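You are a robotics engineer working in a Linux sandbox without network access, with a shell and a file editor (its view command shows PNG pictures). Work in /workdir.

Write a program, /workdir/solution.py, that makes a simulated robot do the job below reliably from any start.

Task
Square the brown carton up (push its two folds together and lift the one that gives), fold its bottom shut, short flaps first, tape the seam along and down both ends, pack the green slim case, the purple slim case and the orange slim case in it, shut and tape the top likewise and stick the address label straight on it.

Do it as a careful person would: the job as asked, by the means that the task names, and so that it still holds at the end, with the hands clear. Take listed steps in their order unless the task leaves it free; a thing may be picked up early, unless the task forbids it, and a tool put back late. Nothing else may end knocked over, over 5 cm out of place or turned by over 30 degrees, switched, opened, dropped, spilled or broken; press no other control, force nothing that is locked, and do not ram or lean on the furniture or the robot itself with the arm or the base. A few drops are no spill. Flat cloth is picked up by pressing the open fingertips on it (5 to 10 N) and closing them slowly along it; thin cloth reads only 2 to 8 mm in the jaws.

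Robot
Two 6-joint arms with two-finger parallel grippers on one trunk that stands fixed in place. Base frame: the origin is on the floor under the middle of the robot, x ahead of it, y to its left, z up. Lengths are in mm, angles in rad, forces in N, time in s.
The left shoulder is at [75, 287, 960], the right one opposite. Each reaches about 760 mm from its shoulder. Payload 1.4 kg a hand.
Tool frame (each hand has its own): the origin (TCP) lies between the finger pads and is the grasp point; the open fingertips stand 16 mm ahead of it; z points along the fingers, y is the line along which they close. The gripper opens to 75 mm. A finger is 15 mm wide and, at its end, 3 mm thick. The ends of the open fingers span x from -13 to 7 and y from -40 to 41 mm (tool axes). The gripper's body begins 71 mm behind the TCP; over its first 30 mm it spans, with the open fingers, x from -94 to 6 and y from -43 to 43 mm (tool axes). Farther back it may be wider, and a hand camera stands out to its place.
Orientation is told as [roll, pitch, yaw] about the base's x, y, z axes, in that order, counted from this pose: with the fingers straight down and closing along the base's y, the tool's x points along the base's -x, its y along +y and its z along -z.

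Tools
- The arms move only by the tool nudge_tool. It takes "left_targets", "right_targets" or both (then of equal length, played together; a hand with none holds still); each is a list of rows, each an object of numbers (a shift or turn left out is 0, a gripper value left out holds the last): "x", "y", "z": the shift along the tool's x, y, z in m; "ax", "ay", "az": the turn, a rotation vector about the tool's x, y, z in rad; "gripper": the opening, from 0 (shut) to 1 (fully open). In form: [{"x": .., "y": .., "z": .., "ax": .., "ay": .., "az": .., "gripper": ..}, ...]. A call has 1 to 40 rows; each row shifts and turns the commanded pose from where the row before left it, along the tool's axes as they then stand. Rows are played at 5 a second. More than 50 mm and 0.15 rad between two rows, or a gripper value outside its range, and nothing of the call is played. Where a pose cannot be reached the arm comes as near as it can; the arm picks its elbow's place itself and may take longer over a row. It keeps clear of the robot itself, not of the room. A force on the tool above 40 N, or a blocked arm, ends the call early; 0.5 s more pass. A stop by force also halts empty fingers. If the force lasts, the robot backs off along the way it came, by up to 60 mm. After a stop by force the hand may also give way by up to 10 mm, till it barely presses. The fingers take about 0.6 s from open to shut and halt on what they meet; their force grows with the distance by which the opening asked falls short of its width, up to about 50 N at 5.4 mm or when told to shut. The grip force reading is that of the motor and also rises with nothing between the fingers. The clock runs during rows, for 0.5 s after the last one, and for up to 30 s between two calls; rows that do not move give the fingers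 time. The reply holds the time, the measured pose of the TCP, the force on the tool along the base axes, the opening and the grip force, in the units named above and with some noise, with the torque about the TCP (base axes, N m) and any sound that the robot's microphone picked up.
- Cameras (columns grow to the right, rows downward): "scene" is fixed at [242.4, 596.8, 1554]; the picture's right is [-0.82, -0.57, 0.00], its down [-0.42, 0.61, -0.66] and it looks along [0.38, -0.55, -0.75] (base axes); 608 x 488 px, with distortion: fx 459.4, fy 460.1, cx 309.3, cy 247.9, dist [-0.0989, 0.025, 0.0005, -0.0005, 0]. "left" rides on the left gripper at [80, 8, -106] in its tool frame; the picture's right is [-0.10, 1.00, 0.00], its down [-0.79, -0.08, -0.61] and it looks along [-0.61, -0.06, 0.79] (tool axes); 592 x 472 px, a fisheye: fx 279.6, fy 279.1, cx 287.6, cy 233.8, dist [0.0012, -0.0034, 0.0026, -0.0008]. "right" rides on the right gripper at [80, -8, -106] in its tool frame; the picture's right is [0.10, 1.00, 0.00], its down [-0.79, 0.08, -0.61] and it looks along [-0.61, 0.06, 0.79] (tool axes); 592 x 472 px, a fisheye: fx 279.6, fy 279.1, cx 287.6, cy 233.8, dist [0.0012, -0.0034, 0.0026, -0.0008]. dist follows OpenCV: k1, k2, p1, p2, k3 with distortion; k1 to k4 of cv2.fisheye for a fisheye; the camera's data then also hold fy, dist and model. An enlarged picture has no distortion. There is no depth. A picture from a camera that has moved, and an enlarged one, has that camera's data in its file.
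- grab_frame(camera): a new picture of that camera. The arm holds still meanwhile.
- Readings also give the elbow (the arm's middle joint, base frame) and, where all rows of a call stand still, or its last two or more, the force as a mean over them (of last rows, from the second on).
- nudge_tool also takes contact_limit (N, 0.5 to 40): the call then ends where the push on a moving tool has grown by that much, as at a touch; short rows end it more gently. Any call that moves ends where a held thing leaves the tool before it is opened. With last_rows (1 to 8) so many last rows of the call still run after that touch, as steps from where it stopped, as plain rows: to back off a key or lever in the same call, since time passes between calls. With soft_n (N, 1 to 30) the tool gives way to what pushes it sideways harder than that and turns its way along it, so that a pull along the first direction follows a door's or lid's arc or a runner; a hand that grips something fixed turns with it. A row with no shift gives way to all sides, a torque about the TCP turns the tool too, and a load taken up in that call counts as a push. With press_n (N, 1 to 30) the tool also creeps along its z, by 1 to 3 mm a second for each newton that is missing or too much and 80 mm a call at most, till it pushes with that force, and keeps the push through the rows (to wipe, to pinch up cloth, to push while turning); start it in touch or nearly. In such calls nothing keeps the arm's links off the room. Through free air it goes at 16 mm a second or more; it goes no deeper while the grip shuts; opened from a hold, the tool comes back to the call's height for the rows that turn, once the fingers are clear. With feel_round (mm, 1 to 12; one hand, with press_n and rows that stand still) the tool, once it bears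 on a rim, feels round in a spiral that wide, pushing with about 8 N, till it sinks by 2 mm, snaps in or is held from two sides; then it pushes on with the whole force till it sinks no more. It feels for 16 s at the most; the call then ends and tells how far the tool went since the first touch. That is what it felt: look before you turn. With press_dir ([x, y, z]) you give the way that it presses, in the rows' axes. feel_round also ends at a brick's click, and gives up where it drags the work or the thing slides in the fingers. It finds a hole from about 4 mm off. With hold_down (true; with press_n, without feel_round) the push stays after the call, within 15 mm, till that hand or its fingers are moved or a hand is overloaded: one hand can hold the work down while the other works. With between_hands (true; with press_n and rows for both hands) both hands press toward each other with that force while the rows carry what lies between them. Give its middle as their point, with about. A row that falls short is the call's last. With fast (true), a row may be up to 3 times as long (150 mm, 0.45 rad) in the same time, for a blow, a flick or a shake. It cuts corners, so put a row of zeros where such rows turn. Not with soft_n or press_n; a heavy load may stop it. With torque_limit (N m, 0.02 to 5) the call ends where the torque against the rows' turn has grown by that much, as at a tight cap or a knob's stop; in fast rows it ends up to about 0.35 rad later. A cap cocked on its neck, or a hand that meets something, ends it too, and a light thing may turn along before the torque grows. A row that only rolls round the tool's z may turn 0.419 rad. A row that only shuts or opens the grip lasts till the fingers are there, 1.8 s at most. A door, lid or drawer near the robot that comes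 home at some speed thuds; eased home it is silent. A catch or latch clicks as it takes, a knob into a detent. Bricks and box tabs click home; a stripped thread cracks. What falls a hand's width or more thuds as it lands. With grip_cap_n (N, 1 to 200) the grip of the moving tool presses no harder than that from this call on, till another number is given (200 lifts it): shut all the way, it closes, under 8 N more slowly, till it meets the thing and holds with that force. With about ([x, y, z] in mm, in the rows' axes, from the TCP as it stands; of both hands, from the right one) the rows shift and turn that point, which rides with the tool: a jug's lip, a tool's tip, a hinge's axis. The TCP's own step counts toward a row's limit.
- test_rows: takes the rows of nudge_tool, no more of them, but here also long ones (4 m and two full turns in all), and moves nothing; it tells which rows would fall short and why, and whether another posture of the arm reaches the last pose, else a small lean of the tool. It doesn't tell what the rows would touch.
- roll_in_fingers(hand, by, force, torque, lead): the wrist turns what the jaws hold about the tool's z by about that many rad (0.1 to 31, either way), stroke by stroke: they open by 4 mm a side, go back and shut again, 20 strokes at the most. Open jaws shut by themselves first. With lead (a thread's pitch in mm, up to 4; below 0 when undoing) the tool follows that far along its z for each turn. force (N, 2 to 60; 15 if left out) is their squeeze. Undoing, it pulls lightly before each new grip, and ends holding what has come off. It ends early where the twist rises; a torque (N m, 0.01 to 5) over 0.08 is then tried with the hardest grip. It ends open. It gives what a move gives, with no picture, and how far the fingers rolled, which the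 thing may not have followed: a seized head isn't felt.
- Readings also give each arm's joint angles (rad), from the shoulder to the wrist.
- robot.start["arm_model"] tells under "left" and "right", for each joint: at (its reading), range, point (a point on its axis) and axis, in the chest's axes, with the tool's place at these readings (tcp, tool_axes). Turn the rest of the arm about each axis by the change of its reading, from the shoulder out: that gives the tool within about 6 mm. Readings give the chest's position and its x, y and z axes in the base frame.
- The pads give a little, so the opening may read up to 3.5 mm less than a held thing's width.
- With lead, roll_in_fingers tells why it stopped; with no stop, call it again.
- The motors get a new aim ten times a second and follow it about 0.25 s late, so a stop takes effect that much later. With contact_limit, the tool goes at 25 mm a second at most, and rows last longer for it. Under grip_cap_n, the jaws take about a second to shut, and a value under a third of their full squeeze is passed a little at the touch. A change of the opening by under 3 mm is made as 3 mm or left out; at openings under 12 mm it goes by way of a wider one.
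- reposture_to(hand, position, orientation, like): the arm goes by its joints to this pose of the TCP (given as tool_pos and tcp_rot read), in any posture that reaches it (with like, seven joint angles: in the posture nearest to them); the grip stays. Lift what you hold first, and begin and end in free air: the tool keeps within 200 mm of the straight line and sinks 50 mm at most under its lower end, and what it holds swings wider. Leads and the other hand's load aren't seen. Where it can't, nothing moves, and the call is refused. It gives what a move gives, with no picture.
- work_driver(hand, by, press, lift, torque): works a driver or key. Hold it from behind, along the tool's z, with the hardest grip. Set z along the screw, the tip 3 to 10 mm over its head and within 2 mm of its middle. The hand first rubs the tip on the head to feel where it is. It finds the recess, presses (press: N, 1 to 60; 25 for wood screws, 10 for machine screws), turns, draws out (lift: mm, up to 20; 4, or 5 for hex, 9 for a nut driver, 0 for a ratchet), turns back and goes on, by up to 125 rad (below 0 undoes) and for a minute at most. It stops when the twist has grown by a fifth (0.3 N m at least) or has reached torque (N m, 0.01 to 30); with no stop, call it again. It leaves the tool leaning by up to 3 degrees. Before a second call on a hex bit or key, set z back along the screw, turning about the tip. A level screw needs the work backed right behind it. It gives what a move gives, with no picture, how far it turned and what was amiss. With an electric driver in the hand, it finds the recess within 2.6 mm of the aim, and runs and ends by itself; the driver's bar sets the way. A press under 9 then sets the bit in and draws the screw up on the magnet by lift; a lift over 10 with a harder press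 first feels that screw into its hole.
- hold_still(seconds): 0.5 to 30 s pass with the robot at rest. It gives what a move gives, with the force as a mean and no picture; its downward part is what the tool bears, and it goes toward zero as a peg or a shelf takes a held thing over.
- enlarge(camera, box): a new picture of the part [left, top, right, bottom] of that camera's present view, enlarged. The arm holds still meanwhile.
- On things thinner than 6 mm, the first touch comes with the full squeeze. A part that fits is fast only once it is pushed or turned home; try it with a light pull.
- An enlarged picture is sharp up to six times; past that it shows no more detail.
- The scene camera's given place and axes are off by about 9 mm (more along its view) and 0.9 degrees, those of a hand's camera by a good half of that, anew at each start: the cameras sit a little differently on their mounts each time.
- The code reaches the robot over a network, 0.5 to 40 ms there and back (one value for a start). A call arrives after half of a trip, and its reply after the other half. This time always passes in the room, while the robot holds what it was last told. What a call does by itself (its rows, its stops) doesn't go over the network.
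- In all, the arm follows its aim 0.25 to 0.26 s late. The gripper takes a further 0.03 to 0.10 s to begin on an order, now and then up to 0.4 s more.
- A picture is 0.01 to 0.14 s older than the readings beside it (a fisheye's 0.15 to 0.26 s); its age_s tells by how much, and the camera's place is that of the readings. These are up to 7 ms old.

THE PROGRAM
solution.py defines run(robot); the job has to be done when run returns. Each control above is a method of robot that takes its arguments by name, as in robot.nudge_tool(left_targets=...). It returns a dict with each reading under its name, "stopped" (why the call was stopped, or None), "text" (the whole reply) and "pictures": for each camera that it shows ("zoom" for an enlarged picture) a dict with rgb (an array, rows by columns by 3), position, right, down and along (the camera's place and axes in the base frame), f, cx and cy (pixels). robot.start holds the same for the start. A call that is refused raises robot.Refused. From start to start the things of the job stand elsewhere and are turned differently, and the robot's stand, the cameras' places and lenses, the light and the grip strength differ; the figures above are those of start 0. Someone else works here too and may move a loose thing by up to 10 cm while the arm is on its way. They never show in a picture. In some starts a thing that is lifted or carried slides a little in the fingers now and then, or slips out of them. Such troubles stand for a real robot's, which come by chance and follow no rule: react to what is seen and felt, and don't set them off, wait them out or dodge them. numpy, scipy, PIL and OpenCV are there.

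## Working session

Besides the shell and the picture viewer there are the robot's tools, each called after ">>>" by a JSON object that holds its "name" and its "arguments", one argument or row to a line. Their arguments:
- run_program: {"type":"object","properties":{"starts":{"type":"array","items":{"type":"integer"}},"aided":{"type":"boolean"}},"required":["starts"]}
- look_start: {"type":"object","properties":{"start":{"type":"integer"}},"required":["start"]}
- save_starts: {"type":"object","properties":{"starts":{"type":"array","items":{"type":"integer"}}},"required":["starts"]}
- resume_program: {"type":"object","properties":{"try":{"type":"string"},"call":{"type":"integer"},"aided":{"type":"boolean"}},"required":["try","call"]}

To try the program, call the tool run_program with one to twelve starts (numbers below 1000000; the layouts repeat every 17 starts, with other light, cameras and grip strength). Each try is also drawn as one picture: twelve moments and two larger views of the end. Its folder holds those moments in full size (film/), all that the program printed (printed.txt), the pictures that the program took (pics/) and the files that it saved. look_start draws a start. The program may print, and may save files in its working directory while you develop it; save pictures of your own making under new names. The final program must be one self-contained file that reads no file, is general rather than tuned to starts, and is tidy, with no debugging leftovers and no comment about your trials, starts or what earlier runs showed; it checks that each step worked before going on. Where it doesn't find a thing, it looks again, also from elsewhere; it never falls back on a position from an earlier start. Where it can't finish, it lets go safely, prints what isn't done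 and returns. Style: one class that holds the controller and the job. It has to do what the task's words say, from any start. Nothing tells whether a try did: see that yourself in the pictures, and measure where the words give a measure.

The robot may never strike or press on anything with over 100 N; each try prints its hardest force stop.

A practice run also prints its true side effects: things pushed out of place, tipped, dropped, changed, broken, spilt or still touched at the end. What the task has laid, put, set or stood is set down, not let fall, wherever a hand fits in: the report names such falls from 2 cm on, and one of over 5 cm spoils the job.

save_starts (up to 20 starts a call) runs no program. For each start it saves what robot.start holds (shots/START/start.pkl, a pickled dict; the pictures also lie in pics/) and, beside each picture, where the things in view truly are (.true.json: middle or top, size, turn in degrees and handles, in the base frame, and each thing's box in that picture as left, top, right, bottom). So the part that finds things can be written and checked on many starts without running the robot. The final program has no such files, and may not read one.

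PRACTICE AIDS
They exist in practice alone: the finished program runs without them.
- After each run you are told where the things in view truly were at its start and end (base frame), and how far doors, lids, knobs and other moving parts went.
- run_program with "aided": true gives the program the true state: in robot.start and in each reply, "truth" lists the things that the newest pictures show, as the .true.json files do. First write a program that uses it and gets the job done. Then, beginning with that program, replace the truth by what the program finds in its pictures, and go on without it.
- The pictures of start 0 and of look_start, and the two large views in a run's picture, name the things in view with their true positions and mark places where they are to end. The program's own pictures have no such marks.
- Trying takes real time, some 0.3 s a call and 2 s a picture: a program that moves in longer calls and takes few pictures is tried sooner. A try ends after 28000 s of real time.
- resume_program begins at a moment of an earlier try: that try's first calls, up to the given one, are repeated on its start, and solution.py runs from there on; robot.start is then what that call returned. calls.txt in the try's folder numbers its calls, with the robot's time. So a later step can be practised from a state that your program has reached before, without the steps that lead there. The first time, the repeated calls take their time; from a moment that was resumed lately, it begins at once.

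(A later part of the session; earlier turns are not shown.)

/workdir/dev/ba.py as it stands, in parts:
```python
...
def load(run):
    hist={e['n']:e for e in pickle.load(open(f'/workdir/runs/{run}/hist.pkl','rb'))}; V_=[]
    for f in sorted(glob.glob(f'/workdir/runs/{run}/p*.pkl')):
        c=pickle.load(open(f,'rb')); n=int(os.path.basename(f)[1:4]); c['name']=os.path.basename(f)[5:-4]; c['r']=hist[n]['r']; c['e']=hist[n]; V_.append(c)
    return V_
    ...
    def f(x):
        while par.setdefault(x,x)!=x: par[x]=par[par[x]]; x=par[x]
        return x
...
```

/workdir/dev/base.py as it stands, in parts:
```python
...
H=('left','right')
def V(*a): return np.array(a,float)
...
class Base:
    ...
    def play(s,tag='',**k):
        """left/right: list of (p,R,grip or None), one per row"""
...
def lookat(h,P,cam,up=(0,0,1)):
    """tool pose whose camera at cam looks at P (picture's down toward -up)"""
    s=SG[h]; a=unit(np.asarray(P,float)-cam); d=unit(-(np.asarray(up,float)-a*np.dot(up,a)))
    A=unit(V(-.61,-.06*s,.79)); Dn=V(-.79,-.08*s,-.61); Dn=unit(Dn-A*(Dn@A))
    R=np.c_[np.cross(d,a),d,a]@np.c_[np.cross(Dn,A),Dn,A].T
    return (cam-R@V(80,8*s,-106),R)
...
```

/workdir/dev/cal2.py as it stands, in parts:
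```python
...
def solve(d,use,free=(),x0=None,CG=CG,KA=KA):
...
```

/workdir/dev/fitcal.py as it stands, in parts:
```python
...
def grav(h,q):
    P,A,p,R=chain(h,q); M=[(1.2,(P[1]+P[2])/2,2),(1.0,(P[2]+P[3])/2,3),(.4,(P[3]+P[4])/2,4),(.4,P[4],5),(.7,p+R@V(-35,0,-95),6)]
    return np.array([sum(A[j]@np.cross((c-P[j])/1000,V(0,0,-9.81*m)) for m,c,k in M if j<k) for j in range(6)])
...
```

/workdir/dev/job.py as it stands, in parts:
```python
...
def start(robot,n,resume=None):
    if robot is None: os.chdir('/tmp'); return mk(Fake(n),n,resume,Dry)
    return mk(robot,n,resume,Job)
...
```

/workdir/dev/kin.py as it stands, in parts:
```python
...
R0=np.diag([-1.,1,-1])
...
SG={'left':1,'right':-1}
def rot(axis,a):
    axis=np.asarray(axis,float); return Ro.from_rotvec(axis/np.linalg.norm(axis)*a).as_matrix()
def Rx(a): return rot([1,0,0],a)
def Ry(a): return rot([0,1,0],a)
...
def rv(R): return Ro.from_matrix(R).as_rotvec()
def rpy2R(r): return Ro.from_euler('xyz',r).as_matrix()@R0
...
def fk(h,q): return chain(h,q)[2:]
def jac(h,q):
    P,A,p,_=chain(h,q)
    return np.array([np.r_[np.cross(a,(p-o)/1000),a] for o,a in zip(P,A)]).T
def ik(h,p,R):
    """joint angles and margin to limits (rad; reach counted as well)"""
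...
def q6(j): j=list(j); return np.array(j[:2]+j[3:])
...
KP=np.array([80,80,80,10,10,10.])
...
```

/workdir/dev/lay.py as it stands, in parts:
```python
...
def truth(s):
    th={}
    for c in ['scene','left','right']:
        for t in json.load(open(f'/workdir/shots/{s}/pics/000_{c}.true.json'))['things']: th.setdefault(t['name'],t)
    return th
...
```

```bash
cd /workdir/dev; cat ba.py cal2.py fitcal.py lay.py; cat ../solution.py; cat ../runs/040_start4/solution.py
```

```text
import sys,glob; sys.path.insert(0,'/workdir/dev')
from base import *
import scipy.sparse as sp, scipy.sparse.linalg as sl
def camR(c): return Ro.from_matrix(np.c_[c['right'],c['down'],c['along']]).as_matrix()
def load(run):
    hist={e['n']:e for e in pickle.load(open(f'/workdir/runs/{run}/hist.pkl','rb'))}; V_=[]
    for f in sorted(glob.glob(f'/workdir/runs/{run}/p*.pkl')):
        c=pickle.load(open(f,'rb')); n=int(os.path.basename(f)[1:4]); c['name']=os.path.basename(f)[5:-4]; c['r']=hist[n]['r']; c['e']=hist[n]; V_.append(c)
    return V_
def feats(c):
    g=cv2.resize(cv2.cvtColor(c['rgb'],cv2.COLOR_RGB2GRAY),None,fx=2,fy=2,interpolation=cv2.INTER_CUBIC); m=np.full(g.shape,255,np.uint8)
    if c['name'] in H: cv2.fillPoly(m,[np.array([(280,195),(180,320),(140,350),(140,472),(450,472),(450,350),(400,320)])*2],0)
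    k,d=cv2.SIFT_create(1500,contrastThreshold=.02,enable_precise_upscale=True).detectAndCompute(g,m); U=np.array([p.pt for p in k])/2-.25
    c['U']=U; c['d']=np.sqrt(d/d.sum(1,keepdims=True)); c['ray']=rays(c,U)@camR(c)
def match(a,b):
    S=a['d']@b['d'].T; j=S.argmax(1); i=np.arange(len(j)); s=np.partition(S,-2,1)[:,-2:]; ok=(S.argmax(0)[j]==i)&((1-s[:,1])<.6*(1-s[:,0])); i,j=i[ok],j[ok]
    A,B=a['ray'][i],b['ray'][j]; n=np.cross(A@camR(a).T,B@camR(b).T); t=a['position']-b['position']
    ok=(A[:,2]>.3)&(B[:,2]>.3)&((np.abs(n@unit(t+1e-6))<.15)|(np.linalg.norm(t)<30)); i,j,A,B=i[ok],j[ok],A[ok],B[ok]
    if len(i)<15: return []
    E,m=cv2.findEssentialMat(A[:,:2]/A[:,2:],B[:,:2]/B[:,2:],np.eye(3),cv2.RANSAC,.999,.004)
    if m is None or m.sum()<14: return []
    m=m.ravel()>0; return list(zip(i[m],j[m]))
def tracks(C):
    par={}
    def f(x):
        while par.setdefault(x,x)!=x: par[x]=par[par[x]]; x=par[x]
        return x
    for a in range(len(C)):
        for b in range(a):
            for i,j in match(C[a],C[b]): par[f((a,i))]=f((b,j))
    T={}
    for x in list(par): T.setdefault(f(x),[]).append(x)
    O=[]
    for t in T.values():
        cs=[c for c,_ in t]; t=[x for x in t if cs.count(x[0])==1]
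        if len(t)>=3 and np.ptp([C[c]['position'] for c,_ in t],axis=0).max()>60: O.append(t)
    ci=np.array([c for t in O for c,_ in t]); pi=np.array([k for k,t in enumerate(O) for _ in t]); ray=np.array([C[c]['ray'][i] for t in O for c,i in t])
    return ci,pi,ray
def skew(v): z=np.zeros(len(v)); return np.stack([z,-v[:,2],v[:,1],v[:,2],z,-v[:,0],-v[:,1],v[:,0],z],1).reshape(-1,3,3)
def tri(P,R,ci,pi,ray,w):
    d=np.einsum('nij,nj->ni',R[ci],ray); M=(np.eye(3)-d[:,:,None]*d[:,None])*w[:,None,None]; n=pi.max()+1
    A=np.zeros((n,3,3)); b=np.zeros((n,3)); np.add.at(A,pi,M); np.add.at(b,pi,np.einsum('nij,nj->ni',M,P[ci])); return np.linalg.solve(A+1e-9*np.eye(3),b[...,None])[...,0]
def ba(P0,R0_,ci,pi,ray,iters=40):
    P,R=P0.copy(),R0_.copy(); X=tri(P,R,ci,pi,ray,np.ones(len(ci))); nc=len(P); n=len(X); N=len(ci)
    for it in range(iters):
        d=np.einsum('nij,nj->ni',R[ci],ray); g=X[pi]-P[ci]; L=np.linalg.norm(g,axis=1); g/=L[:,None]; r=g-d; e=np.linalg.norm(r,axis=1)
        sc=max(.05*.75**it,.0015); w=1/np.sqrt(1+(e/sc)**2)/sc*(L>100)*(e<1)
        JX=(np.eye(3)-g[:,:,None]*g[:,None])/L[:,None,None]; J=np.concatenate([-JX,skew(d),JX],2)*w[:,None,None]
        cols=np.concatenate([ci[:,None]*6+np.arange(6),nc*6+pi[:,None]*3+np.arange(3)],1)
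        J=sp.csr_matrix((J.ravel(),(np.repeat(np.arange(3*N),9),np.repeat(cols[:,None],3,1).ravel())),shape=(3*N,6*nc+3*n))
        pw=np.r_[np.tile([1/15]*3+[1/.1]*3,nc),np.full(3*n,1e-3)]**2; dev=np.r_[np.c_[P-P0,Ro.from_matrix(R@R0_.transpose(0,2,1)).as_rotvec()].ravel(),np.zeros(3*n)]
        Hh=(J.T@J+sp.diags(pw)).tocsr(); gr=-J.T@(r*w[:,None]).ravel()-pw*dev; k=6*nc
        Vi=np.zeros((n,3,3)); Hp=Hh[k:,k:].tocoo(); Vi[Hp.row//3,Hp.row%3,Hp.col%3]=Hp.data; Vi=sp.bsr_matrix((np.linalg.inv(Vi),np.arange(n),np.arange(n+1))); W=Hh[:k,k:]
        S=(Hh[:k,:k]-W@Vi@W.T).toarray(); dc=np.linalg.solve(S,gr[:k]-W@(Vi@gr[k:])); dx=Vi@(gr[k:]-W.T@dc); dc=dc.reshape(-1,6)
        P+=dc[:,:3]; R=Ro.from_rotvec(dc[:,3:]).as_matrix()@R; X+=dx.reshape(-1,3)
    return P,R,X,e
if __name__=='__main__':
  for run in sys.argv[1:]:
    C=load(run)
    for c in C: feats(c)
    ci,pi,ray=tracks(C); P0=np.array([c['position'] for c in C]); Q=np.array([camR(c) for c in C]); P,R,X,e=ba(P0,Q,ci,pi,ray)
    good=np.bincount(ci[e<.004],minlength=len(C)); print(run,len(X),len(ci),'median px',np.median(e)*280,'inliers',good)
    pickle.dump(dict(C=[{k:v for k,v in c.items() if k not in('rgb','d')} for c in C],P=P,R=R,X=X,good=good,obs=(ci,pi,ray,e)),open(f'/workdir/runs/{run}/ba.pk','wb'))
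import sys,time; sys.path.insert(0,'/workdir/dev')
from ba import *
from fitcal import grav
np.set_printoptions(precision=2,suppress=True)
def prep(run):
    d=pickle.load(open(f'/workdir/runs/{run}/ba.pk','rb')); C=d['C']
    for c in C:
        h=c['name']
        if h in H:
            p,R=np.array(c['r'][h+'_tool_pos']),rpy2R(c['r'][h+'_tcp_rot']); c['q']=ik(h,p,R)[0]; c['m']=R.T@(c['position']-p),R.T@camR(c); c['g']=grav(h,c['q']); c['lag']=ik(h,*c['e']['cmd'][h])[0]-c['q']
    return d
CG=D(V(0,.04,0,.5,1.2,2.5)); KA=V(0,0,0,0,0,0)
def solve(d,use,free=(),x0=None,CG=CG,KA=KA):
    C=d['C']; ci,pi,ray,e=d['obs']; k=np.isin(ci,use); k&=np.bincount(pi[k&(e<.01)],minlength=pi.max()+1)[pi]>=3; k&=e<.01; ci,ray=ci[k],ray[k]; pi=np.unique(pi[k],return_inverse=True)[1]
    sig=np.r_[([.03]*6+[4]*3+[.006]*3)*2,[7]*3+[.01]*3,[.01*('f' in free)]*3,[.2*('ka' in free)]*6,[.02*('cg' in free)]*6,[.01*('pp' in free)]*6]; act=np.flatnonzero(sig)
    cam=np.array([H.index(c['name']) if c['name'] in H else 2 for c in C]); th=np.arccos(ray[:,2])
    def poses(x):
        P=np.zeros((len(C),3)); R=np.zeros((len(C),3,3))
        for i in use:
            c=C[i]; h=c['name']
            if h in H:
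                y=x[12*H.index(h):]; p,Q=fk(h,c['q']+y[:6]+(CG+x[39:45])*c['g']-(KA+x[33:39])*c['lag']); P[i]=p+Q@(c['m'][0]+y[6:9]); R[i]=Q@Ro.from_rotvec(y[9:12]).as_matrix()@c['m'][1]
            else: P[i]=c['position']+x[24:27]; R[i]=Ro.from_rotvec(x[27:30]).as_matrix()@camR(c)
        return P,R
    def res(x,w):
        P,R=poses(x); t=th*(1+x[30:33][cam[ci]]); r=np.c_[ray[:,:2]*(np.sin(t)/np.sin(th))[:,None],np.cos(t)]
        X=tri(P,R,ci,pi,r,w**2); g=X[pi]-P[ci]; L=np.linalg.norm(g,axis=1)
        return g/L[:,None]-np.einsum('nij,nj->ni',R[ci],r),X,L
    x=np.zeros(len(sig)); w=np.ones(len(ci))
    for it in range(12):
        r,X,L=res(x,w); e=np.linalg.norm(r,axis=1); sc=max(.03*.6**it,.003); w=1/np.sqrt(1+(e/sc)**2); r0=res(x,w)[0]
        J=np.array([((res(x+np.eye(len(x))[j]*sig[j]*1e-3,w)[0]-r0)*w[:,None]).ravel()*1e3 for j in act]).T/sc/5
        x[act]-=sig[act]*np.linalg.solve(J.T@J+np.eye(len(act)),J.T@(r0*w[:,None]).ravel()/sc/5+x[act]/sig[act])
    return x,poses,np.median(e)*280,X,np.bincount(pi)
if __name__=='__main__':
  for run in('065_start4','065_start7'):
    d=prep(run); C=d['C']
    for free in((),('f','ka','cg')):
        t=time.time(); x,poses,e,X,n=solve(d,list(range(len(C))),free); print(run,free,'px %.3f'%e,'t',int(time.time()-t))
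        for k in(0,12): print('  off',np.degrees(x[k:k+6]),x[k+6:k+9],np.degrees(x[k+9:k+12]))
        print('  scene',x[24:27],np.degrees(x[27:30]),'f',x[30:33]*100,'ka',x[33:39],'cg',np.degrees(x[39:45]+CG))
        T={t['name']:t for c in C for t in c['truth']}
        for nm,hw in(('address label',(35,50)),('brown carton back wall',(80,130)),('brown carton left wall',(80,130))):
            t=T[nm]; G=Rz(D(T['brown carton' if 'wall' in nm else nm]['yaw'])); Y=(X-t['centre'])@G; k=(abs(Y[:,0])<hw[0])&(abs(Y[:,1])<hw[1])&(abs(Y[:,2])<12)&(n>4); print('  ',nm,k.sum(),np.percentile(Y[k,2],[25,50,75]) if k.any() else '')
import sys; sys.path.insert(0,'/workdir/dev')
from ba import *
from scipy.optimize import least_squares
np.set_printoptions(precision=2,suppress=True)
def grav(h,q):
    P,A,p,R=chain(h,q); M=[(1.2,(P[1]+P[2])/2,2),(1.0,(P[2]+P[3])/2,3),(.4,(P[3]+P[4])/2,4),(.4,P[4],5),(.7,p+R@V(-35,0,-95),6)]
    return np.array([sum(A[j]@np.cross((c-P[j])/1000,V(0,0,-9.81*m)) for m,c,k in M if j<k) for j in range(6)])
def go(run,terms,show=False):
    d=pickle.load(open(f'/workdir/runs/{run}/ba.pk','rb')); C=d['C']; idx=[i for i,c in enumerate(C) if c['name'] in H]
    for i in idx:
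        c=C[i]; h=c['name']; p,R=np.array(c['r'][h+'_tool_pos']),rpy2R(c['r'][h+'_tcp_rot']); c['q']=ik(h,p,R)[0]; c['m']=R.T@(c['position']-p),R.T@camR(c); c['g']=grav(h,c['q']); c['lead']=np.sign(c['e']['lead'][h])
    F=dict(off=lambda c:np.ones(6),grav=lambda c:c['g'],sg=lambda c:np.tanh(c['g']/.05),dir=lambda c:c['lead'],lin=lambda c:c['q']-V(0,0,2,0,1.57,0),sin=lambda c:np.sin(c['q']),cos=lambda c:np.cos(c['q']),s2=lambda c:np.sin(2*c['q']),c2=lambda c:np.cos(2*c['q']))
    n=6+6*len(terms)
    def res(x,raw=False):
        G=Ro.from_rotvec(x[3:6]).as_matrix(); o=[]
        for i in idx:
            c=C[i]; h=c['name']; y=x[7+n*H.index(h):][:n]
            p,R=fk(h,c['q']+sum(y[6+6*k:12+6*k]*F[t](c) for k,t in enumerate(terms)))
            P=(1+x[6])*G@(d['P'][i]-V(350,0,1000))+V(350,0,1000)+x[:3]*100; Rt=G@d['R'][i]
            o.append(np.r_[P-p-R@(c['m'][0]+y[:3]*100),np.degrees(rv(Rt@(R@Ro.from_rotvec(y[3:6]).as_matrix()@c['m'][1]).T))])
        o=np.array(o)
        return o if raw else np.r_[(o*[1,1,1,5,5,5]).ravel(),x*np.r_[[1]*7,([20]*3+[100]*3+[15]*(n-6))*2]]
    s=least_squares(res,np.zeros(7+2*n),method='lm'); o=res(s.x,True)
    print(run[-6:],terms,'rms',np.sqrt((o**2).mean(0)))
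    if show:
        print(' gauge',s.x[:3]*100,np.degrees(s.x[3:6]),s.x[6])
        for k,h in enumerate(H):
            y=s.x[7+n*k:][:n]; print(' ',h,'mount',y[:3]*100,np.degrees(y[3:6]))
            for j,t in enumerate(terms): print('    ',t,np.degrees(y[6+6*j:12+6*j]))
    return s,o
if __name__=='__main__':
  for run in('065_start4','065_start7'):
    go(run,['off'],True); go(run,['off','grav'],True); go(run,['off','grav','sg']); go(run,['off','grav','dir']); go(run,['off','grav','lin']);  go(run,['off','grav','sin','cos']); 
import sys; sys.path.insert(0,'/workdir/dev')
from base import *
def truth(s):
    th={}
    for c in ['scene','left','right']:
        for t in json.load(open(f'/workdir/shots/{s}/pics/000_{c}.true.json'))['things']: th.setdefault(t['name'],t)
    return th
if __name__=='__main__':
    ims=[]
    for s in range(17):
        d=pickle.load(open(f'/workdir/shots/{s}/start.pkl','rb')); c=d['pictures']['scene']; k=3.4
        X,Y=np.meshgrid(np.arange(900,0,-k),np.arange(800,-500,-k),indexing='ij')
        u=project(c,np.stack([X,Y,X*0+742],-1).reshape(-1,3)).reshape(*X.shape,2).astype(np.float32)
        im=cv2.remap(c['rgb'][:,:,::-1],u[...,0],u[...,1],cv2.INTER_LINEAR)
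        px=lambda p:(int((800-p[1])/k),int((900-p[0])/k))
        for n,t in truth(s).items():
            if 'centre' in t and 'size' in t and 'carton ' not in n:
                R=Rz(D(t['yaw'])); a,b_=t['size'][0]/2,t['size'][1]/2; x0=-a
                if n=='brown carton': a=280;b_=137
                cv2.polylines(im,[np.array([px(t['centre']+R@V(x,y,0)) for x,y in((x0,-b_),(a,-b_),(a,b_),(x0,b_))])],True,(0,255,0) if 'carton' in n else (0,255,255),1)
        for x in (300,430): cv2.line(im,px((x,800)),px((x,-500)),(255,0,0),1)
        for y in (0,400): cv2.line(im,px((0,y)),px((900,y)),(255,0,0),1)
        cv2.putText(im,str(s),(5,25),0,.9,(0,0,255),2); ims.append(im)
    ims+=[ims[0]*0]*3
    cv2.imwrite('/workdir/dev/a.png',np.vstack([np.hstack(ims[r*5:r*5+5]) for r in range(4)]))
import sys; sys.path.insert(0,'/workdir/dev')
from job import *
def run(robot):
    b=start(robot,4); b.quiet=True; rng=np.random.default_rng(1)
    if robot: pickle.dump({k:v for k,v in robot.start.items()},open('start.pkl','wb'))
    park={h:Aim(V(330,SG[h]*300,1040),leaned(V(-1,0,0),V(-15,0,0)),TIP,grip=0) for h in H}
    def pts(h,q):
        p,R=fk(h,q); return p+np.array([V(0,0,16),V(85,0,-126),V(-90,44,-80),V(-90,-44,-80)])@R.T
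    def ok(h,q):
        P=pts(h,q); return P[:,2].min()>880 and P[:,0].max()<520 and P[:,0].min()>190 and (SG[h]*P[:,1]).min()>-110 and P[:,1].min()>-390 and P[:,1].max()<520 and P[:,2].max()<1250
    b.move('park',**park); b.pic('scene'); b.pic('scene','sz',[40,60,380,340])
    for h in H:
        q0=ik(h,park[h].tcp,park[h].R)[0]; Q=[]
        for _ in range(20000):
            if len(Q)==22: break
            cam=rng.uniform((220,-300,920),(450,450,1200)); p,R=lookat(h,V(740,190,880),cam,rng.normal(size=3)); R=R@rot(rng.normal(size=3),rng.uniform(0,.7)); p=cam-R@V(80,0,-106)
            q,m=ik(h,p,R); d=unit(R.T@(V(740,190,880)-cam))
            if m>.12 and not(abs(d[1])<.3 and d[0]<-.55) and all(ok(h,q0+(q-q0)*t) for t in np.linspace(1,.2,9)): Q.append(q); q0=q
        for i,q in enumerate(Q):
            b.move('go',joint=True,turn=.14,step=45,rest=2,**{h:Aim(*fk(h,q))}); b.pic(h)
            if i%6==2:
                for s in(1,-1):
                    b.move('go',joint=True,rest=2,**{h:[Aim(*fk(h,q+s*.07)),Aim(*fk(h,q))]}); b.pic(h)
        b.by(h,UP*0)
        q1=ik(h,park[h].tcp,park[h].R)[0]
        if not robot: print('home',[ok(h,q+(q1-q)*t) for t in np.linspace(0,.9,10)],len(Q),np.min(Q,0),np.max(Q,0))
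        b.move('park',joint=True,**{h:park[h]})
if __name__=='__main__': run(None)
import sys; sys.path.insert(0,'/workdir/dev')
from job import *
def run(robot):
    b=start(robot,4,('039_start4',18)); b.quiet=True
    arc(b,90,skip=1,hold=20); b.quiet=False
    for i in range(3): b.pic('right'); b.quiet=True; b.wait(8); b.quiet=False
```

View /workdir/start0/pics/000_scene.png

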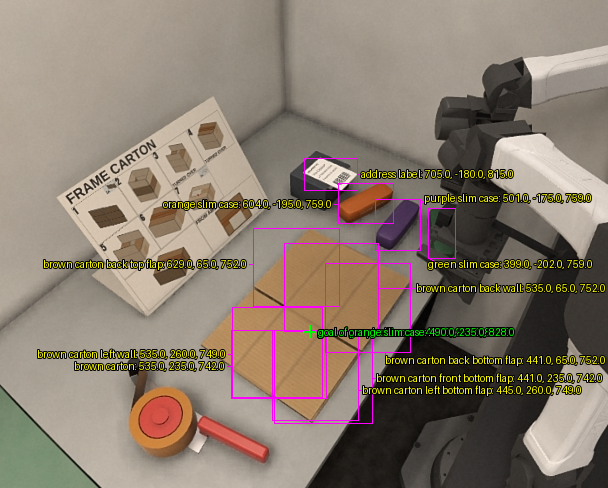

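```bash
cd /workdir; ls runs/064_start4 runs/064_start4/film runs/047_start4; python3 dev/lay.py; python3 - <<'E'
import json,pickle
t=json.load(open('shots/4/pics/000_scene.true.json'))
for x in t['things']: print({k:v for k,v in x.items() if k!='box'})
d=pickle.load(open('shots/4/start.pkl','rb'))
print(d.keys()); print({k:(v if k!='rgb' else v.shape) for k,v in d['pictures']['left'].items()})
E
```

```text
runs/047_start4:
calls.txt
film
film.png
hist.pkl
log.txt
p056_left.pkl
p056_left.png
p057_right.pkl
p057_right.png
p060_left.pkl
p060_left.png
p062_scene.pkl
p062_scene.png
p069_scene.pkl
p069_scene.png
p071_scene.pkl
p071_scene.png
p074_scene.pkl
p074_scene.png
p075_right.pkl
p075_right.png
pics
printed.txt
solution.py

runs/064_start4:
calls.txt
film
film.png
hist.pkl
log.txt
p179_before.pkl
p179_before.png
p198_left.pkl
p198_left.png
p200_left.pkl
p200_left.png
p202_all.pkl
p202_all.png
p214_all.pkl
p214_all.png
p217_right.pkl
p217_right.png
pics
printed.txt
solution.py

runs/064_start4/film:
00_235s.png
01_247s.png
02_247s.png
03_261s.png
04_261s.png
05_278s.png
06_278s.png
07_294s.png
08_294s.png
09_310s.png
10_310s.png
11_322s.png
{'name': 'brown carton', 'centre': [435.0, 235.0, 742.0], 'size': [220.0, 101.0, 4.0], 'yaw': -90.0, 'tilt': 0, 'foot_top_z': [740.0, 743.0]}
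{'name': 'green slim case', 'centre': [317.0, -175.0, 759.0], 'size': [154.0, 52.0, 38.0], 'yaw': -90.0, 'tilt': 0, 'foot_top_z': [740.0, 778.0]}
{'name': 'brown carton inside', 'top': [390.0, 235.0, 828.0], 'size': [208.0, 158.0], 'yaw': -90.0}
{'name': 'purple slim case', 'centre': [401.0, -175.0, 759.0], 'size': [154.0, 52.0, 38.0], 'yaw': -90.0, 'tilt': 0, 'foot_top_z': [740.0, 778.0]}
{'name': 'orange slim case', 'centre': [485.0, -175.0, 759.0], 'size': [154.0, 52.0, 38.0], 'yaw': -90.0, 'tilt': 0, 'foot_top_z': [740.0, 778.0]}
{'name': 'address label', 'centre': [605.0, -180.0, 815.0], 'size': [76.0, 114.0, 0.0], 'yaw': -90.0, 'tilt': 0, 'foot_top_z': [814.0, 816.0]}
{'name': 'brown carton right bottom flap', 'centre': [345.0, 40.0, 745.0], 'handles': [[310.0, 67.0, 744.0]], 'moves': 'turns', 'axis': [0.0, 1.0, -0.03], 'pivot': [388.0, 40.0, 745.0], 'now': -0.0, 'shut_open': [90.0, 0.0]}
{'name': 'brown carton back bottom flap', 'centre': [341.0, 65.0, 752.0], 'handles': [[306.0, 29.0, 752.0]], 'moves': 'turns', 'axis': [0.0, -1.0, 0.0], 'pivot': [384.0, 65.0, 752.0], 'now': 0.0, 'shut_open': [90.0, 0.0]}
{'name': 'brown carton back wall', 'centre': [435.0, 65.0, 752.0], 'moves': 'turns', 'axis': [-1.0, 0.0, 0.0], 'pivot': [435.0, -45.0, 750.0], 'now': 178.0, 'shut_open': [90.0, 0.0]}
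{'name': 'brown carton front bottom flap', 'centre': [341.0, 235.0, 742.0], 'handles': [[306.0, 271.0, 742.0]], 'moves': 'turns', 'axis': [0.0, 1.0, 0.0], 'pivot': [384.0, 235.0, 742.0], 'now': 0.0, 'shut_open': [90.0, 0.0]}
{'name': 'brown carton left bottom flap', 'centre': [345.0, 260.0, 749.0], 'handles': [[310.0, 233.0, 750.0]], 'moves': 'turns', 'axis': [0.0, -1.0, 0.03], 'pivot': [388.0, 260.0, 749.0], 'now': 0.0, 'shut_open': [90.0, 0.0]}
{'name': 'brown carton back top flap', 'centre': [529.0, 65.0, 752.0], 'handles': [[564.0, 65.0, 752.0]], 'moves': 'turns', 'axis': [0.0, 1.0, 0.0], 'pivot': [486.0, 65.0, 752.0], 'now': 0.0, 'shut_open': [90.0, 0.0]}
{'name': 'brown carton left wall', 'centre': [435.0, 260.0, 749.0], 'moves': 'turns', 'axis': [-1.0, 0.0, 0.0], 'pivot': [435.0, 175.0, 750.0], 'now': 2.0, 'shut_open': [90.0, 0.0]}
{'name': 'label feeder', 'centre': [631.0, -180.0, 777.0], 'size': [120.0, 118.0, 75.0], 'yaw': -90.0, 'tilt': 0, 'foot_top_z': [740.0, 815.0]}
{'name': 'brown carton front top flap', 'centre': [529.0, 235.0, 742.0], 'handles': [[564.0, 235.0, 742.0]], 'moves': 'turns', 'axis': [0.0, -1.0, 0.0], 'pivot': [486.0, 235.0, 742.0], 'now': 0.0, 'shut_open': [90.0, 0.0]}
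{'name': 'brown carton left top flap', 'centre': [525.0, 260.0, 749.0], 'handles': [[560.0, 260.0, 749.0]], 'moves': 'turns', 'axis': [0.0, 1.0, -0.03], 'pivot': [482.0, 260.0, 749.0], 'now': 0.0, 'shut_open': [90.0, 0.0]}
dict_keys(['stopped', 'text', 'clock', 'left_tool_pos', 'left_tcp_rot', 'left_force', 'left_wrist_torque', 'left_grip_width', 'left_grip_force', 'left_joint angles', 'left_elbow', 'right_tool_pos', 'right_tcp_rot', 'right_force', 'right_wrist_torque', 'right_grip_width', 'right_grip_force', 'right_joint angles', 'right_elbow', 'chest position', 'chest axes', 'pictures', 'arm_model'])
{'position': array([ 170. ,  120.1, 1128.5]), 'right': array([ 0.104 ,  0.9945, -0.0112]), 'down': array([ 0.7899, -0.0758,  0.6085]), 'along': array([ 0.6044, -0.0722, -0.7935]), 'f': 279.6, 'cx': 287.6, 'cy': 233.8, 'fy': 279.1, 'dist': array([ 0.0012, -0.0034,  0.0026, -0.0008]), 'model': 'fisheye', 'age_s': 0.225, 'rgb': (472, 592, 3)}
```

View /workdir/dev/a.png

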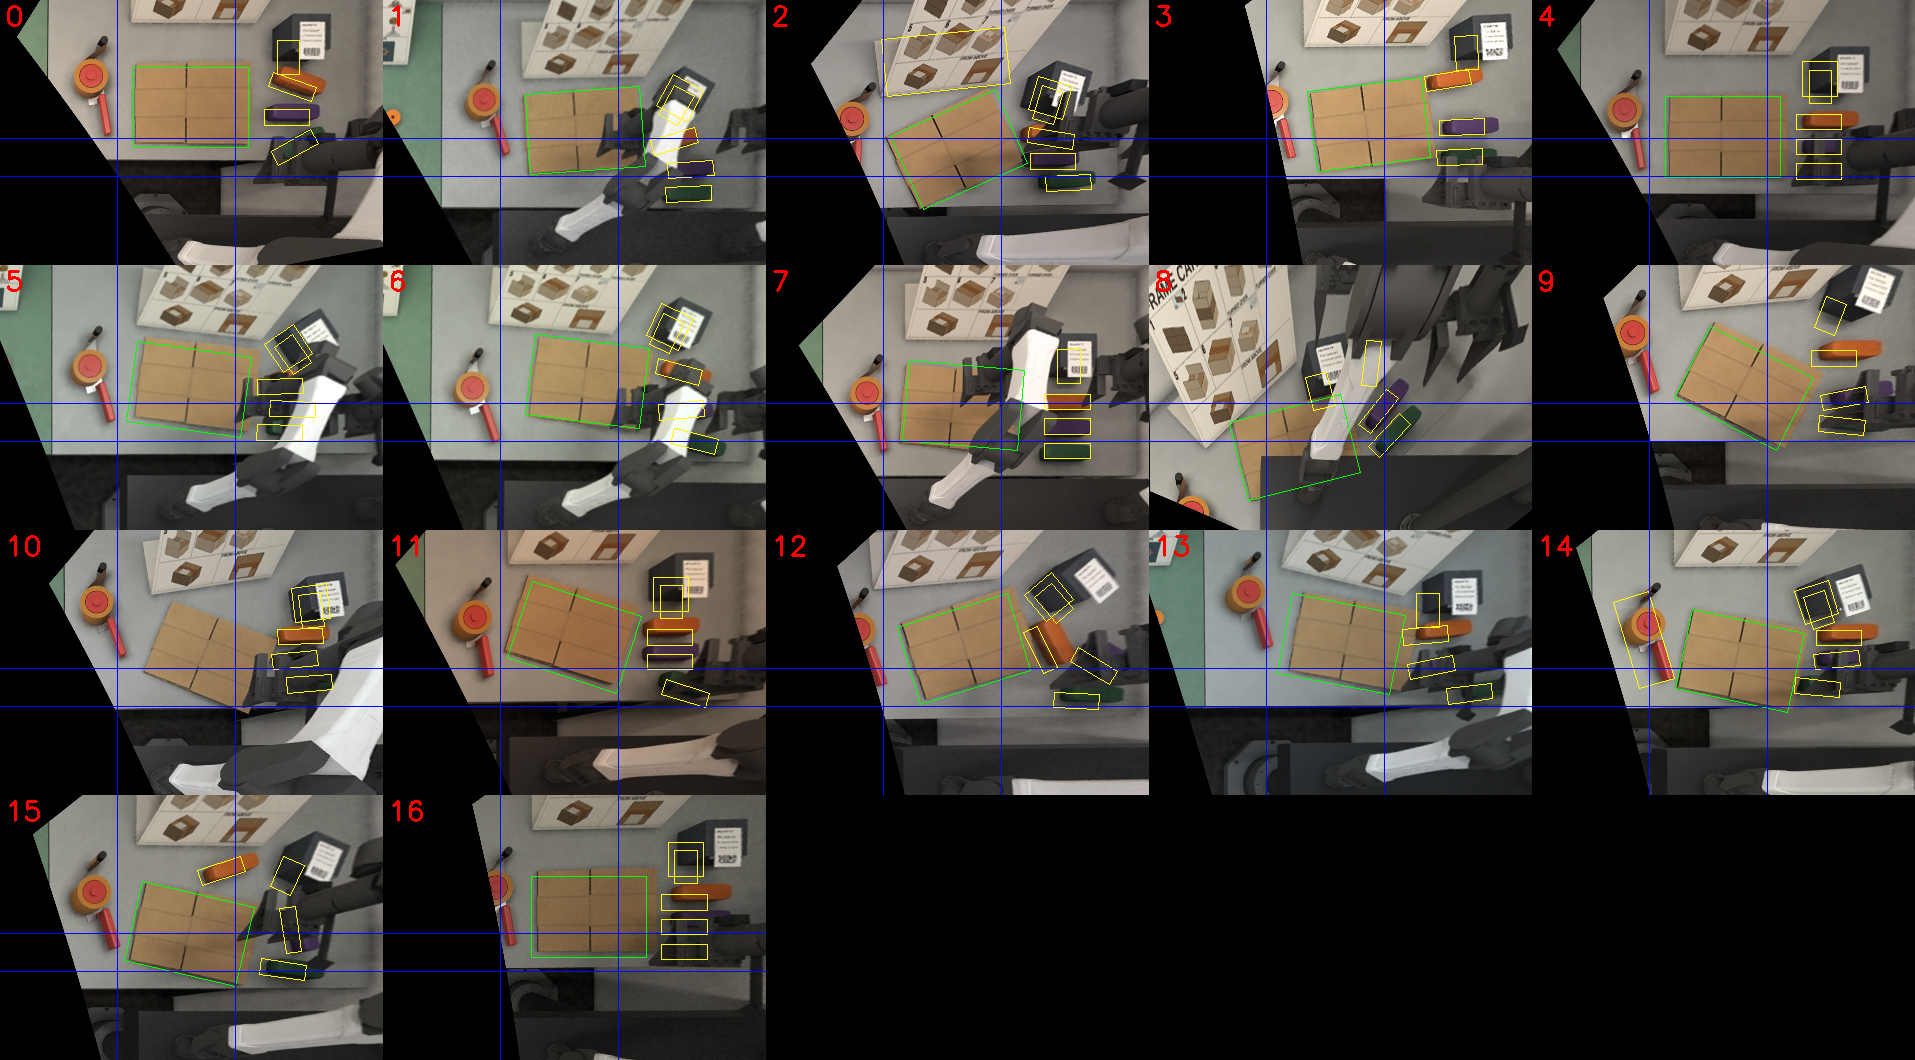

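```bash
cd /workdir
cat > /tmp/a.py <<'E'
import sys; sys.path.insert(0,'/workdir/dev')
from base import *
from fitcal import grav
np.set_printoptions(precision=1,suppress=True)
for run in ('065_start4','065_start7'):
    hist=pickle.load(open(f'/workdir/runs/{run}/hist.pkl','rb'))
    for h in H:
        A=[];B=[];E=[];G=[];S=[];prev=None
        for e in hist:
            if e['tag']!='go': continue
            r=e['r']; q=q6(r[h+'_joint angles']); p,R=fk(h,q)
            qc=ik(h,*e['cmd'][h])[0]
            if prev is not None and np.abs(qc-prev).max()<1e-6: continue
            prev=qc
            E.append(np.r_[p-r[h+'_tool_pos'],1000*rv(R@rpy2R(r[h+'_tcp_rot']).T)])
            A.append(qc-q); B.append(-jac(h,q).T@np.r_[r[h+'_force'],r[h+'_wrist_torque']]/KP); G.append(grav(h,q)); S.append(e['lead'][h])
        A,B,G,S=map(np.array,(A,B,G,S))
        print(run,h,len(A),'fk err',np.std(E,0),np.mean(E,0))
        print('  est-lag mean',1000*np.mean(B-A,0),'sd',1000*np.std(B-A,0))
        for j in range(6):
            k=np.abs(S[:,j])>.85*np.minimum(.0035 if j==0 else .012,1)
            X=np.c_[np.sign(S[k,j]),np.ones(k.sum()),G[k,j]-G[k,j].mean(),np.sign(S[k,j])*(np.abs(G[k,j])-np.abs(G[k,j]).mean())]; x=np.linalg.lstsq(X,A[k,j],rcond=None)[0]
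            print('   j',j,1000*x,'res',round(1000*np.std(X@x-A[k,j]),1),'g %.1f %.1f'%(G[k,j].mean(),G[k,j].std()),'slope %.2f'%np.polyfit(A[:,j],B[:,j],1)[0])
E
python3 /tmp/a.py; python3 - <<'E'
import sys; sys.path.insert(0,'/workdir/dev')
from lay import *
for s in range(17):
    T=truth(s); f=lambda n:('%d,%d/%d'%(*T[n]['centre'][:2],T[n]['yaw'])) if n in T else '-'
    print(s,'|'.join(f(n) for n in('brown carton','red tape gun','green slim case','purple slim case','orange slim case','address label','label feeder')),[ (n[:8],f(n)) for n in T if not any(k in n for k in('brown carton','gun','case','label'))])
E
```

```text
065_start4 left 32 fk err [0.2 0.3 0.3 1.  0.9 0.9] [-0.  -0.  -0.  -0.3  0.3 -0.3]
  est-lag mean [  0.1  -1.5  -2.5 -15.   -4.3  -1.8] sd [ 9.3 15.9  6.7 82.2 30.5 16.2]
   j 0 [7.5 2.  0.  0. ] res 4.3 g 0.0 0.0 slope 0.28
   j 1 [15.2 -4.6 -0.6  2.5] res 4.4 g 4.7 1.8 slope 0.13
   j 2 [16.5  0.3 -1.6  1.8] res 5.0 g 5.4 0.5 slope 0.80
   j 3 [19.8 -5.8  6.6  3.3] res 6.6 g 0.8 0.4 slope -1.76
   j 4 [15.   2.6 -3.1 26.7] res 3.7 g 0.0 0.2 slope -0.08
   j 5 [ 14.5   2.2 -58.5  24.8] res 6.7 g 0.0 0.0 slope 0.46
065_start4 right 31 fk err [0.2 0.3 0.4 0.9 1.2 1. ] [ 0.   0.   0.  -0.2  0.1 -0.2]
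  est-lag mean [ -1.4   0.   -0.4 -10.2  -6.3  -2.3] sd [ 7.5 18.4  7.7 81.2 31.5 17.8]
   j 0 [7.3 1.7 0.  0. ] res 2.9 g 0.0 0.0 slope 0.51
   j 1 [19.  -2.2  0.5  2.1] res 4.6 g 6.4 1.7 slope 0.17
   j 2 [16.3 -0.5 -0.2 -1.9] res 4.7 g 5.5 0.5 slope 0.83
   j 3 [16.6 -2.6 -3.9  3.9] res 6.0 g 0.9 0.4 slope -1.63
   j 4 [ 13.2  -0.  -17.   14.7] res 3.3 g 0.1 0.1 slope -0.06
   j 5 [ 11.8   2.3 -13.5 107.8] res 4.2 g -0.0 0.0 slope -0.02
065_start7 left 32 fk err [0.2 0.3 0.4 1.1 1.1 1. ] [-0.  -0.  -0.1  0.3  0.2 -0.1]
  est-lag mean [ -1.4  -1.6   0.3 -16.    0.3  -3.8] sd [ 7.4 14.4  8.6 78.7 28.8 13.9]
   j 0 [4.9 2.2 0.  0. ] res 3.7 g 0.0 0.0 slope 0.44
   j 1 [15.1 -3.3 -0.7  2.7] res 4.6 g 4.7 1.8 slope 0.22
   j 2 [17.1 -1.8 -2.4  1.9] res 5.4 g 5.4 0.5 slope 0.72
   j 3 [17.6 -3.3 10.6 -1.9] res 7.3 g 0.8 0.4 slope -1.44
   j 4 [ 14.7   1.  -11.8  19.9] res 3.0 g 0.0 0.2 slope 0.01
   j 5 [ 14.    4.4 -40.9 -11.6] res 4.5 g 0.0 0.0 slope 0.59
065_start7 right 31 fk err [0.2 0.3 0.4 0.9 1.  1.1] [-0.   0.  -0.  -0.  -0.1  0.1]
  est-lag mean [ -0.6   0.3  -2.2 -11.8  -4.4  -2.6] sd [ 8.  18.8  9.9 89.4 31.5 16.6]
   j 0 [4.9 0.8 0.  0. ] res 3.3 g 0.0 0.0 slope 0.43
   j 1 [19.  -2.4  0.1  2.2] res 3.1 g 6.4 1.7 slope 0.13
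   j 2 [15.5  0.6 -0.1  1.2] res 7.6 g 5.4 0.5 slope 0.82
   j 3 [14.9 -3.8 -2.8  8. ] res 5.9 g 0.9 0.4 slope -2.14
   j 4 [ 16.6  -0.9 -20.9  11.3] res 3.5 g 0.1 0.1 slope 0.07
   j 5 [ 12.5   2.9 -15.    7. ] res 3.4 g -0.0 0.0 slope 0.15
0 535,235/-90|-|399,-202/-61|501,-175/-90|604,-195/71|705,-180/-90|- []
1 450,197/-86|-|240,-240/-87|324,-247/-86|419,-191/-74|542,-197/-119|565,-210/-119 []
2 356,221/-66|-|278,-229/-87|351,-175/-90|428,-169/81|542,-159/-107|566,-167/-107 [('leaflet', '690,188/-84')]
3 466,136/-83|-|365,-257/-88|467,-264/-88|626,-216/99|720,-280/-88|- []
4 435,235/-90|-|317,-175/-90|401,-175/-90|485,-175/-90|605,-180/-90|631,-180/-90 []
5 489,241/-98|-|329,-151/-91|409,-195/-92|487,-153/-88|595,-196/-56|616,-181/-56 []
6 514,188/-97|-|299,-258/-104|405,-214/-85|536,-206/-105|666,-165/-115|689,-176/-115 []
7 429,213/-95|-|267,-225/-90|351,-225/-90|435,-225/-90|555,-230/-90|- []
8 258,387/-76|-|320,-18/-43|402,20/-39|565,44/174|470,218/-76|- []
9 520,156/-117|-|353,-253/-96|445,-263/-79|582,-227/-90|727,-215/-111|- []
10 -|-|377,-252/94|458,-203/-85|538,-222/-88|625,-260/-83|651,-257/-83 []
11 562,230/-108|-|343,-229/-107|451,-175/-90|535,-175/-90|655,-180/-90|681,-180/-90 []
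12 471,208/-73|-|318,-255/87|437,-316/-121|492,-133/26|651,-179/-50|671,-162/-50 []
13 527,230/-101|-|343,-290/97|433,-161/-79|541,-141/-85|626,-148/-90|- []
14 473,176/-102|525,419/17|363,-171/84|458,-237/-85|533,-243/-90|629,-176/-72|654,-168/-72 []
15 447,240/-103|-|306,-162/-98|440,-188/-172|641,48/-72|625,-177/-114|- []
16 485,185/-90|-|367,-225/-90|451,-225/-90|535,-225/-90|655,-230/-90|681,-230/-90 []
```

```bash
mkdir -p /workdir/src; cd /workdir; cat > src/0_geometry.py <<'E'
"""Sets up a flat carton, packs three cases into it, tapes it shut and labels it.

Lengths are in mm, forces in N, joint angles in rad and all other angles in degrees.
"""
from collections import namedtuple

import cv2
import numpy as np
from scipy.spatial.transform import Rotation

HANDS = ('left', 'right')
SIDE = {'left': 1, 'right': -1}
X, Y, UP = np.eye(3)
ZERO = np.zeros(3)
FINGERS_DOWN = np.diag([-1., 1., -1.])
TABLE = 740.

# The arms: joint ranges, servo stiffness (N m/rad), and the lag that friction leaves when a joint moves up or down.
LOW = np.array([-2.583, -1.536, 0.45, -1.536, 0.035, -2.059])
HIGH = np.array([3.019, 2.059, 3.054, 1.536, 3.107, 2.059])
STIFFNESS = np.array([80., 80., 80., 10., 10., 10.])
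FRICTION_UP = np.array([7.5, 16.5, 15., 15.5, 15.5, 15.5]) / 1000
FRICTION_DOWN = np.array([-5., -21., -18., -19., -15., -12.]) / 1000
# What the motors do not read: the links' give per N m of gravity and per rad of servo lag, and the first joint's play.
SAG = np.radians([0., .05, .03, .27, .63, 1.3])
FLEX = np.array([.05, .05, .03, .11, .17, .2])
PLAY = np.array([.0022, 0., 0., 0., 0., 0.])
TIP = np.array([-1., 0., 16.])

# The tool point `at` is to be at p, with the tool's axes R, and to push with `force` there.
Aim = namedtuple('Aim', 'p R at force grip', defaults=(TIP, ZERO, None))


def vec(*values):
    return np.array(values, float)


def length(v):
    return float(np.sqrt(np.dot(v, v)))


def unit(v):
    return np.asarray(v, float) / length(v)


def cross(a, b):
    return vec(a[1] * b[2] - a[2] * b[1], a[2] * b[0] - a[0] * b[2], a[0] * b[1] - a[1] * b[0])


def cos(degrees):
    return np.cos(np.radians(degrees))


def sin(degrees):
    return np.sin(np.radians(degrees))


def heading(v):
    return float(np.degrees(np.arctan2(v[1], v[0])))


def matrix(rotation_vector):
    return cv2.Rodrigues(np.asarray(rotation_vector, float))[0]


def rotvec(R):
    return Rotation.from_matrix(R).as_rotvec()


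def turn(axis, degrees):
    return matrix(unit(axis) * np.radians(degrees))


def leaned(x, top=ZERO):
    """Tool axes with the fingers down and x along `x`, then the wrist leaned toward `top` by its length in degrees."""
    x = unit(x)
    return matrix(np.radians(cross(UP, top))) @ np.column_stack([x, cross(-UP, x), -UP])


def shifted(aim, by=ZERO, **changes):
    return aim._replace(**{'p': aim.p + by, 'grip': None, **changes})


def chain(hand, q):
    """The joints' places and axes, and the TCP with the tool's axes."""
    s = SIDE[hand]
    base = vec(60, 300 * s, 960)
    swing = matrix(UP * -s * q[0])
    upper, fore, wrist = (swing @ matrix(Y * angle) for angle in np.cumsum(q[1:4]))
    neck = wrist @ matrix(X * -s * (q[4] - np.pi / 2))
    tool = neck @ matrix(UP * -s * q[5])
    shoulder = base + 20 * swing[:, 0]
    elbow = shoulder + 264 * upper[:, 2]
    pitch = elbow + fore @ vec(-60, 0, 245)
    centre = pitch + 74 * wrist[:, 2]
    axes = [-s * UP, swing[:, 1], swing[:, 1], swing[:, 1], -s * wrist[:, 0], -s * neck[:, 2]]
    places = [base, shoulder, elbow, pitch, centre, centre]
    return np.array(places), np.array(axes), centre + tool @ vec(44, 0, 166.3), tool


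def forward(hand, q):
    return chain(hand, q)[2:]


def jacobian(hand, q, at=ZERO):
    """Motion of the tool point `at` (m) and turn of the tool per rad of each joint."""
    places, axes, p, R = chain(hand, q)
    return np.vstack([np.cross(axes, (p + R @ at - places) / 1000).T, axes.T])


def inverse(hand, p, R):
    s = SIDE[hand]
    centre = p - R @ vec(44, 0, 166.3) - vec(60, 300 * s, 960)
    yaw = np.arctan2(centre[1], centre[0])
    M = matrix(UP * -yaw) @ R
    pitch = (np.arctan2(M[0, 2], M[2, 2]) + .5) % (2 * np.pi) - .5
    side = -np.arcsin(np.clip(M[1, 2], -1, 1))
    N = matrix(X * -side) @ matrix(Y * -pitch) @ M
    out, high = np.hypot(*centre[:2]) - 20 - 74 * np.sin(pitch), centre[2] - 74 * np.cos(pitch)
    fore = np.hypot(60, 245)
    bend = np.arccos(np.clip((out ** 2 + high ** 2 - 264 ** 2 - fore ** 2) / (2 * 264 * fore), -1, 1))
    q2 = np.arctan2(out, high) - np.arctan2(fore * np.sin(bend), 264 + fore * np.cos(bend))
    q3 = bend + np.arctan2(60, 245)
    return vec(-s * yaw, q2, q3, pitch - q2 - q3, np.pi / 2 - s * side, -s * np.arctan2(N[1, 0], N[0, 0]))


def gravity(hand, q):
    """The torque of the arm's own weight on each joint."""
    places, axes, p, R = chain(hand, q)
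    centres = np.vstack([(places[1:4] + places[2:5]) / 2, places[4], p + R @ vec(-35, 0, -95)])
    weights = np.triu(np.tile(9.81 * vec(1.2, 1., .4, .4, .7), (6, 1)), -1)
    return np.cross((weights @ centres - weights.sum(1)[:, None] * places) / 1000, -UP)[:, None].dot(axes.T)[:, 0].diagonal()


def flex(hand, q, lag):
    """How far the links stand from where the motors read them, their fixed offsets aside."""
    return SAG * gravity(hand, q) - FLEX * lag - PLAY * np.tanh(lag / .003)
E
cat > /tmp/sv.py <<'E'
import sys; sys.path.insert(0,'/workdir/dev')
from base import *
import fitcal,kin
G={}; exec(open('/workdir/src/0_geometry.py').read(),G)
q=V(.3,.5,1.4,.6,.7,1.1)
for h in H: print(np.abs(G['gravity'](h,q)-fitcal.grav(h,q)).max(),np.abs(G['jacobian'](h,q)-jac(h,q)).max(),np.abs(G['inverse'](h,*fk(h,q))-q).max())
fkk,jj=G['forward'],G['jacobian']
rng=np.random.default_rng(3); CAM=V(80,0,-106)
PT=np.array([V(0,0,16),V(100,0,-126),V(-95,44,-80),V(-95,-44,-80),V(-46,0,-200)])
def ok(h,q):
    p,R=fkk(h,q); P=p+PT@R.T; y=P[:,1]
    return P[:,2].min()>865 and P[:,0].max()<520 and P[:,0].min()>175 and P[:,2].max()<1300 and (y.min()>-90 and y.max()<470 if h=='left' else y.min()>-385 and y.max()<150)
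def rowsof(h,q):
    p,R=fkk(h,q); c=p+R@CAM; J=jj(h,q,CAM); M=np.zeros((6,31)); k=12*H.index(h)
    M[:3,k:k+6]=J[:3]*1000; M[3:,k:k+6]=J[3:]; M[:3,k+6:k+9]=R; M[3:,k+9:k+12]=R
    d=c-V(780,190,880); M[:3,24:27]=np.eye(3); M[:3,27:30]=np.cross(np.eye(3),d).T; M[3:,27:30]=np.eye(3); M[:3,30]=d
    return M*V(.5,.5,.5,250,250,250)[:,None]
sig=np.r_[([.03]*6+[4]*3+[.006]*3)*2,[1e3]*3,[1]*4]; P0=np.diag(sig**-2.)
T=[]
for h in H:
  for p in (V(430,250*(h=='left')-50,750),V(430,90,900),V(350,SG[h]*200,800),V(550,SG[h]*100,800)):
    for R in (R0,Ry(-.5)@R0,Rx(-SG[h]*.8)@Ry(-.4)@R0):
        M=np.zeros((3,31)); k=12*H.index(h); M[:,k:k+6]=jj(h,ik(h,p,R)[0])[:3]*1000; T.append(M)
T=np.vstack(T); W=T.T@T/len(T)
cand={}
for h in H:
    L=[]
    while len(L)<900:
        tg=V(780,190,880); cam=rng.uniform((200,-380,880),(500,470,1250)); p,R=lookat(h,tg,cam,rng.normal(size=3)); R=R@rot(rng.normal(size=3),rng.uniform(0,.6)); p=cam-R@CAM
        q,m=ik(h,p,R); d=unit(R.T@(tg-cam))
        if m>.15 and q[2]>.6 and not(abs(d[1])<.35 and d[0]<-.5) and ok(h,q): M=rowsof(h,q); L.append((h,q,M.T@M))
    cand[h]=L
N=12; S=[cand[h][i] for h in H for i in range(N)]
cost=lambda A:np.sqrt(np.trace(np.linalg.solve(A,W)))
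print('random',cost(P0+sum(s[2] for s in S)))
for it in range(3):
    for i in range(2*N):
        A=P0+sum(s[2] for j,s in enumerate(S) if j!=i)
        S[i]=min((c for c in cand[S[i][0]] if all(np.abs(c[1]-s[1]).max()>.45 for j,s in enumerate(S) if j!=i and s[0]==c[0])),key=lambda c:cost(A+c[2]))
    print(cost(P0+sum(s[2] for s in S)))
pickle.dump([s[:2] for s in S],open('/tmp/sv.pk','wb'))
for h in H:
    home=ik(h,V(330,SG[h]*300,1030),Ry(-.3)@R0)[0]; Q=[home]+[s[1] for s in S if s[0]==h]; n=len(Q)
    C=np.array([[np.abs(a-b).max()+20*(not all(ok(h,a+(b-a)*t) for t in np.linspace(0,1,12))) for a in Q] for b in Q])
    best=None
    for _ in range(60):
        o=[0]+list(rng.permutation(n-1)+1)+[0]; f=lambda o:C[o[:-1],o[1:]].sum(); imp=True
        while imp:
            imp=False
            for i in range(1,n):
                for j in range(i+1,n):
                    o2=o[:i]+o[i:j+1][::-1]+o[j+1:]
                    if f(o2)<f(o)-1e-9: o=o2; imp=True
        if best is None or f(o)<f(best): best=o
    print(h,f(best),np.round(home,2).tolist()); print([tuple(int(round(x)) for x in np.degrees(Q[i])) for i in best[1:-1]])
E
timeout 560 python3 /tmp/sv.py
```

```text
8.881784197001252e-16 1.3877787807814457e-16 4.440892098500626e-16
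8.881784197001252e-16 1.3877787807814457e-16 4.440892098500626e-16
random 1.6162496940479159
1.0523391698205395
1.0447123762420731
1.0420742542339947
left 15.523124556048012 [-0.0, -0.1, 1.71, 1.23, 1.57, -0.0]
[(38, 31, 63, 74, 137, -82), (66, 38, 102, 63, 168, -56), (-11, -34, 149, -18, 90, -53), (48, 6, 161, -60, 143, -48), (56, 40, 61, 77, 158, 80), (39, 40, 46, 73, 130, 79), (44, 17, 76, 79, 105, 95), (43, 13, 65, 71, 91, 46), (-41, 1, 161, -31, 24, 109), (-18, 15, 161, -63, 59, 57), (12, -37, 153, -32, 71, 101), (-24, 24, 47, 79, 57, -25)]
right 16.45895875579415 [0.0, -0.1, 1.71, 1.23, 1.57, 0.0]
[(52, 46, 61, 57, 149, -70), (66, 32, 49, 78, 169, -20), (43, -26, 107, 42, 94, -68), (3, -26, 104, 50, 55, -87), (59, 27, 145, -78, 142, -88), (46, 34, 137, -66, 103, -76), (-10, -37, 149, -3, 61, -32), (48, 16, 135, -63, 77, 82), (-12, -1, 115, 70, 17, 72), (40, 30, 54, 73, 75, 92), (60, 14, 85, 60, 112, 107), (55, 57, 43, 59, 148, 44)]
```

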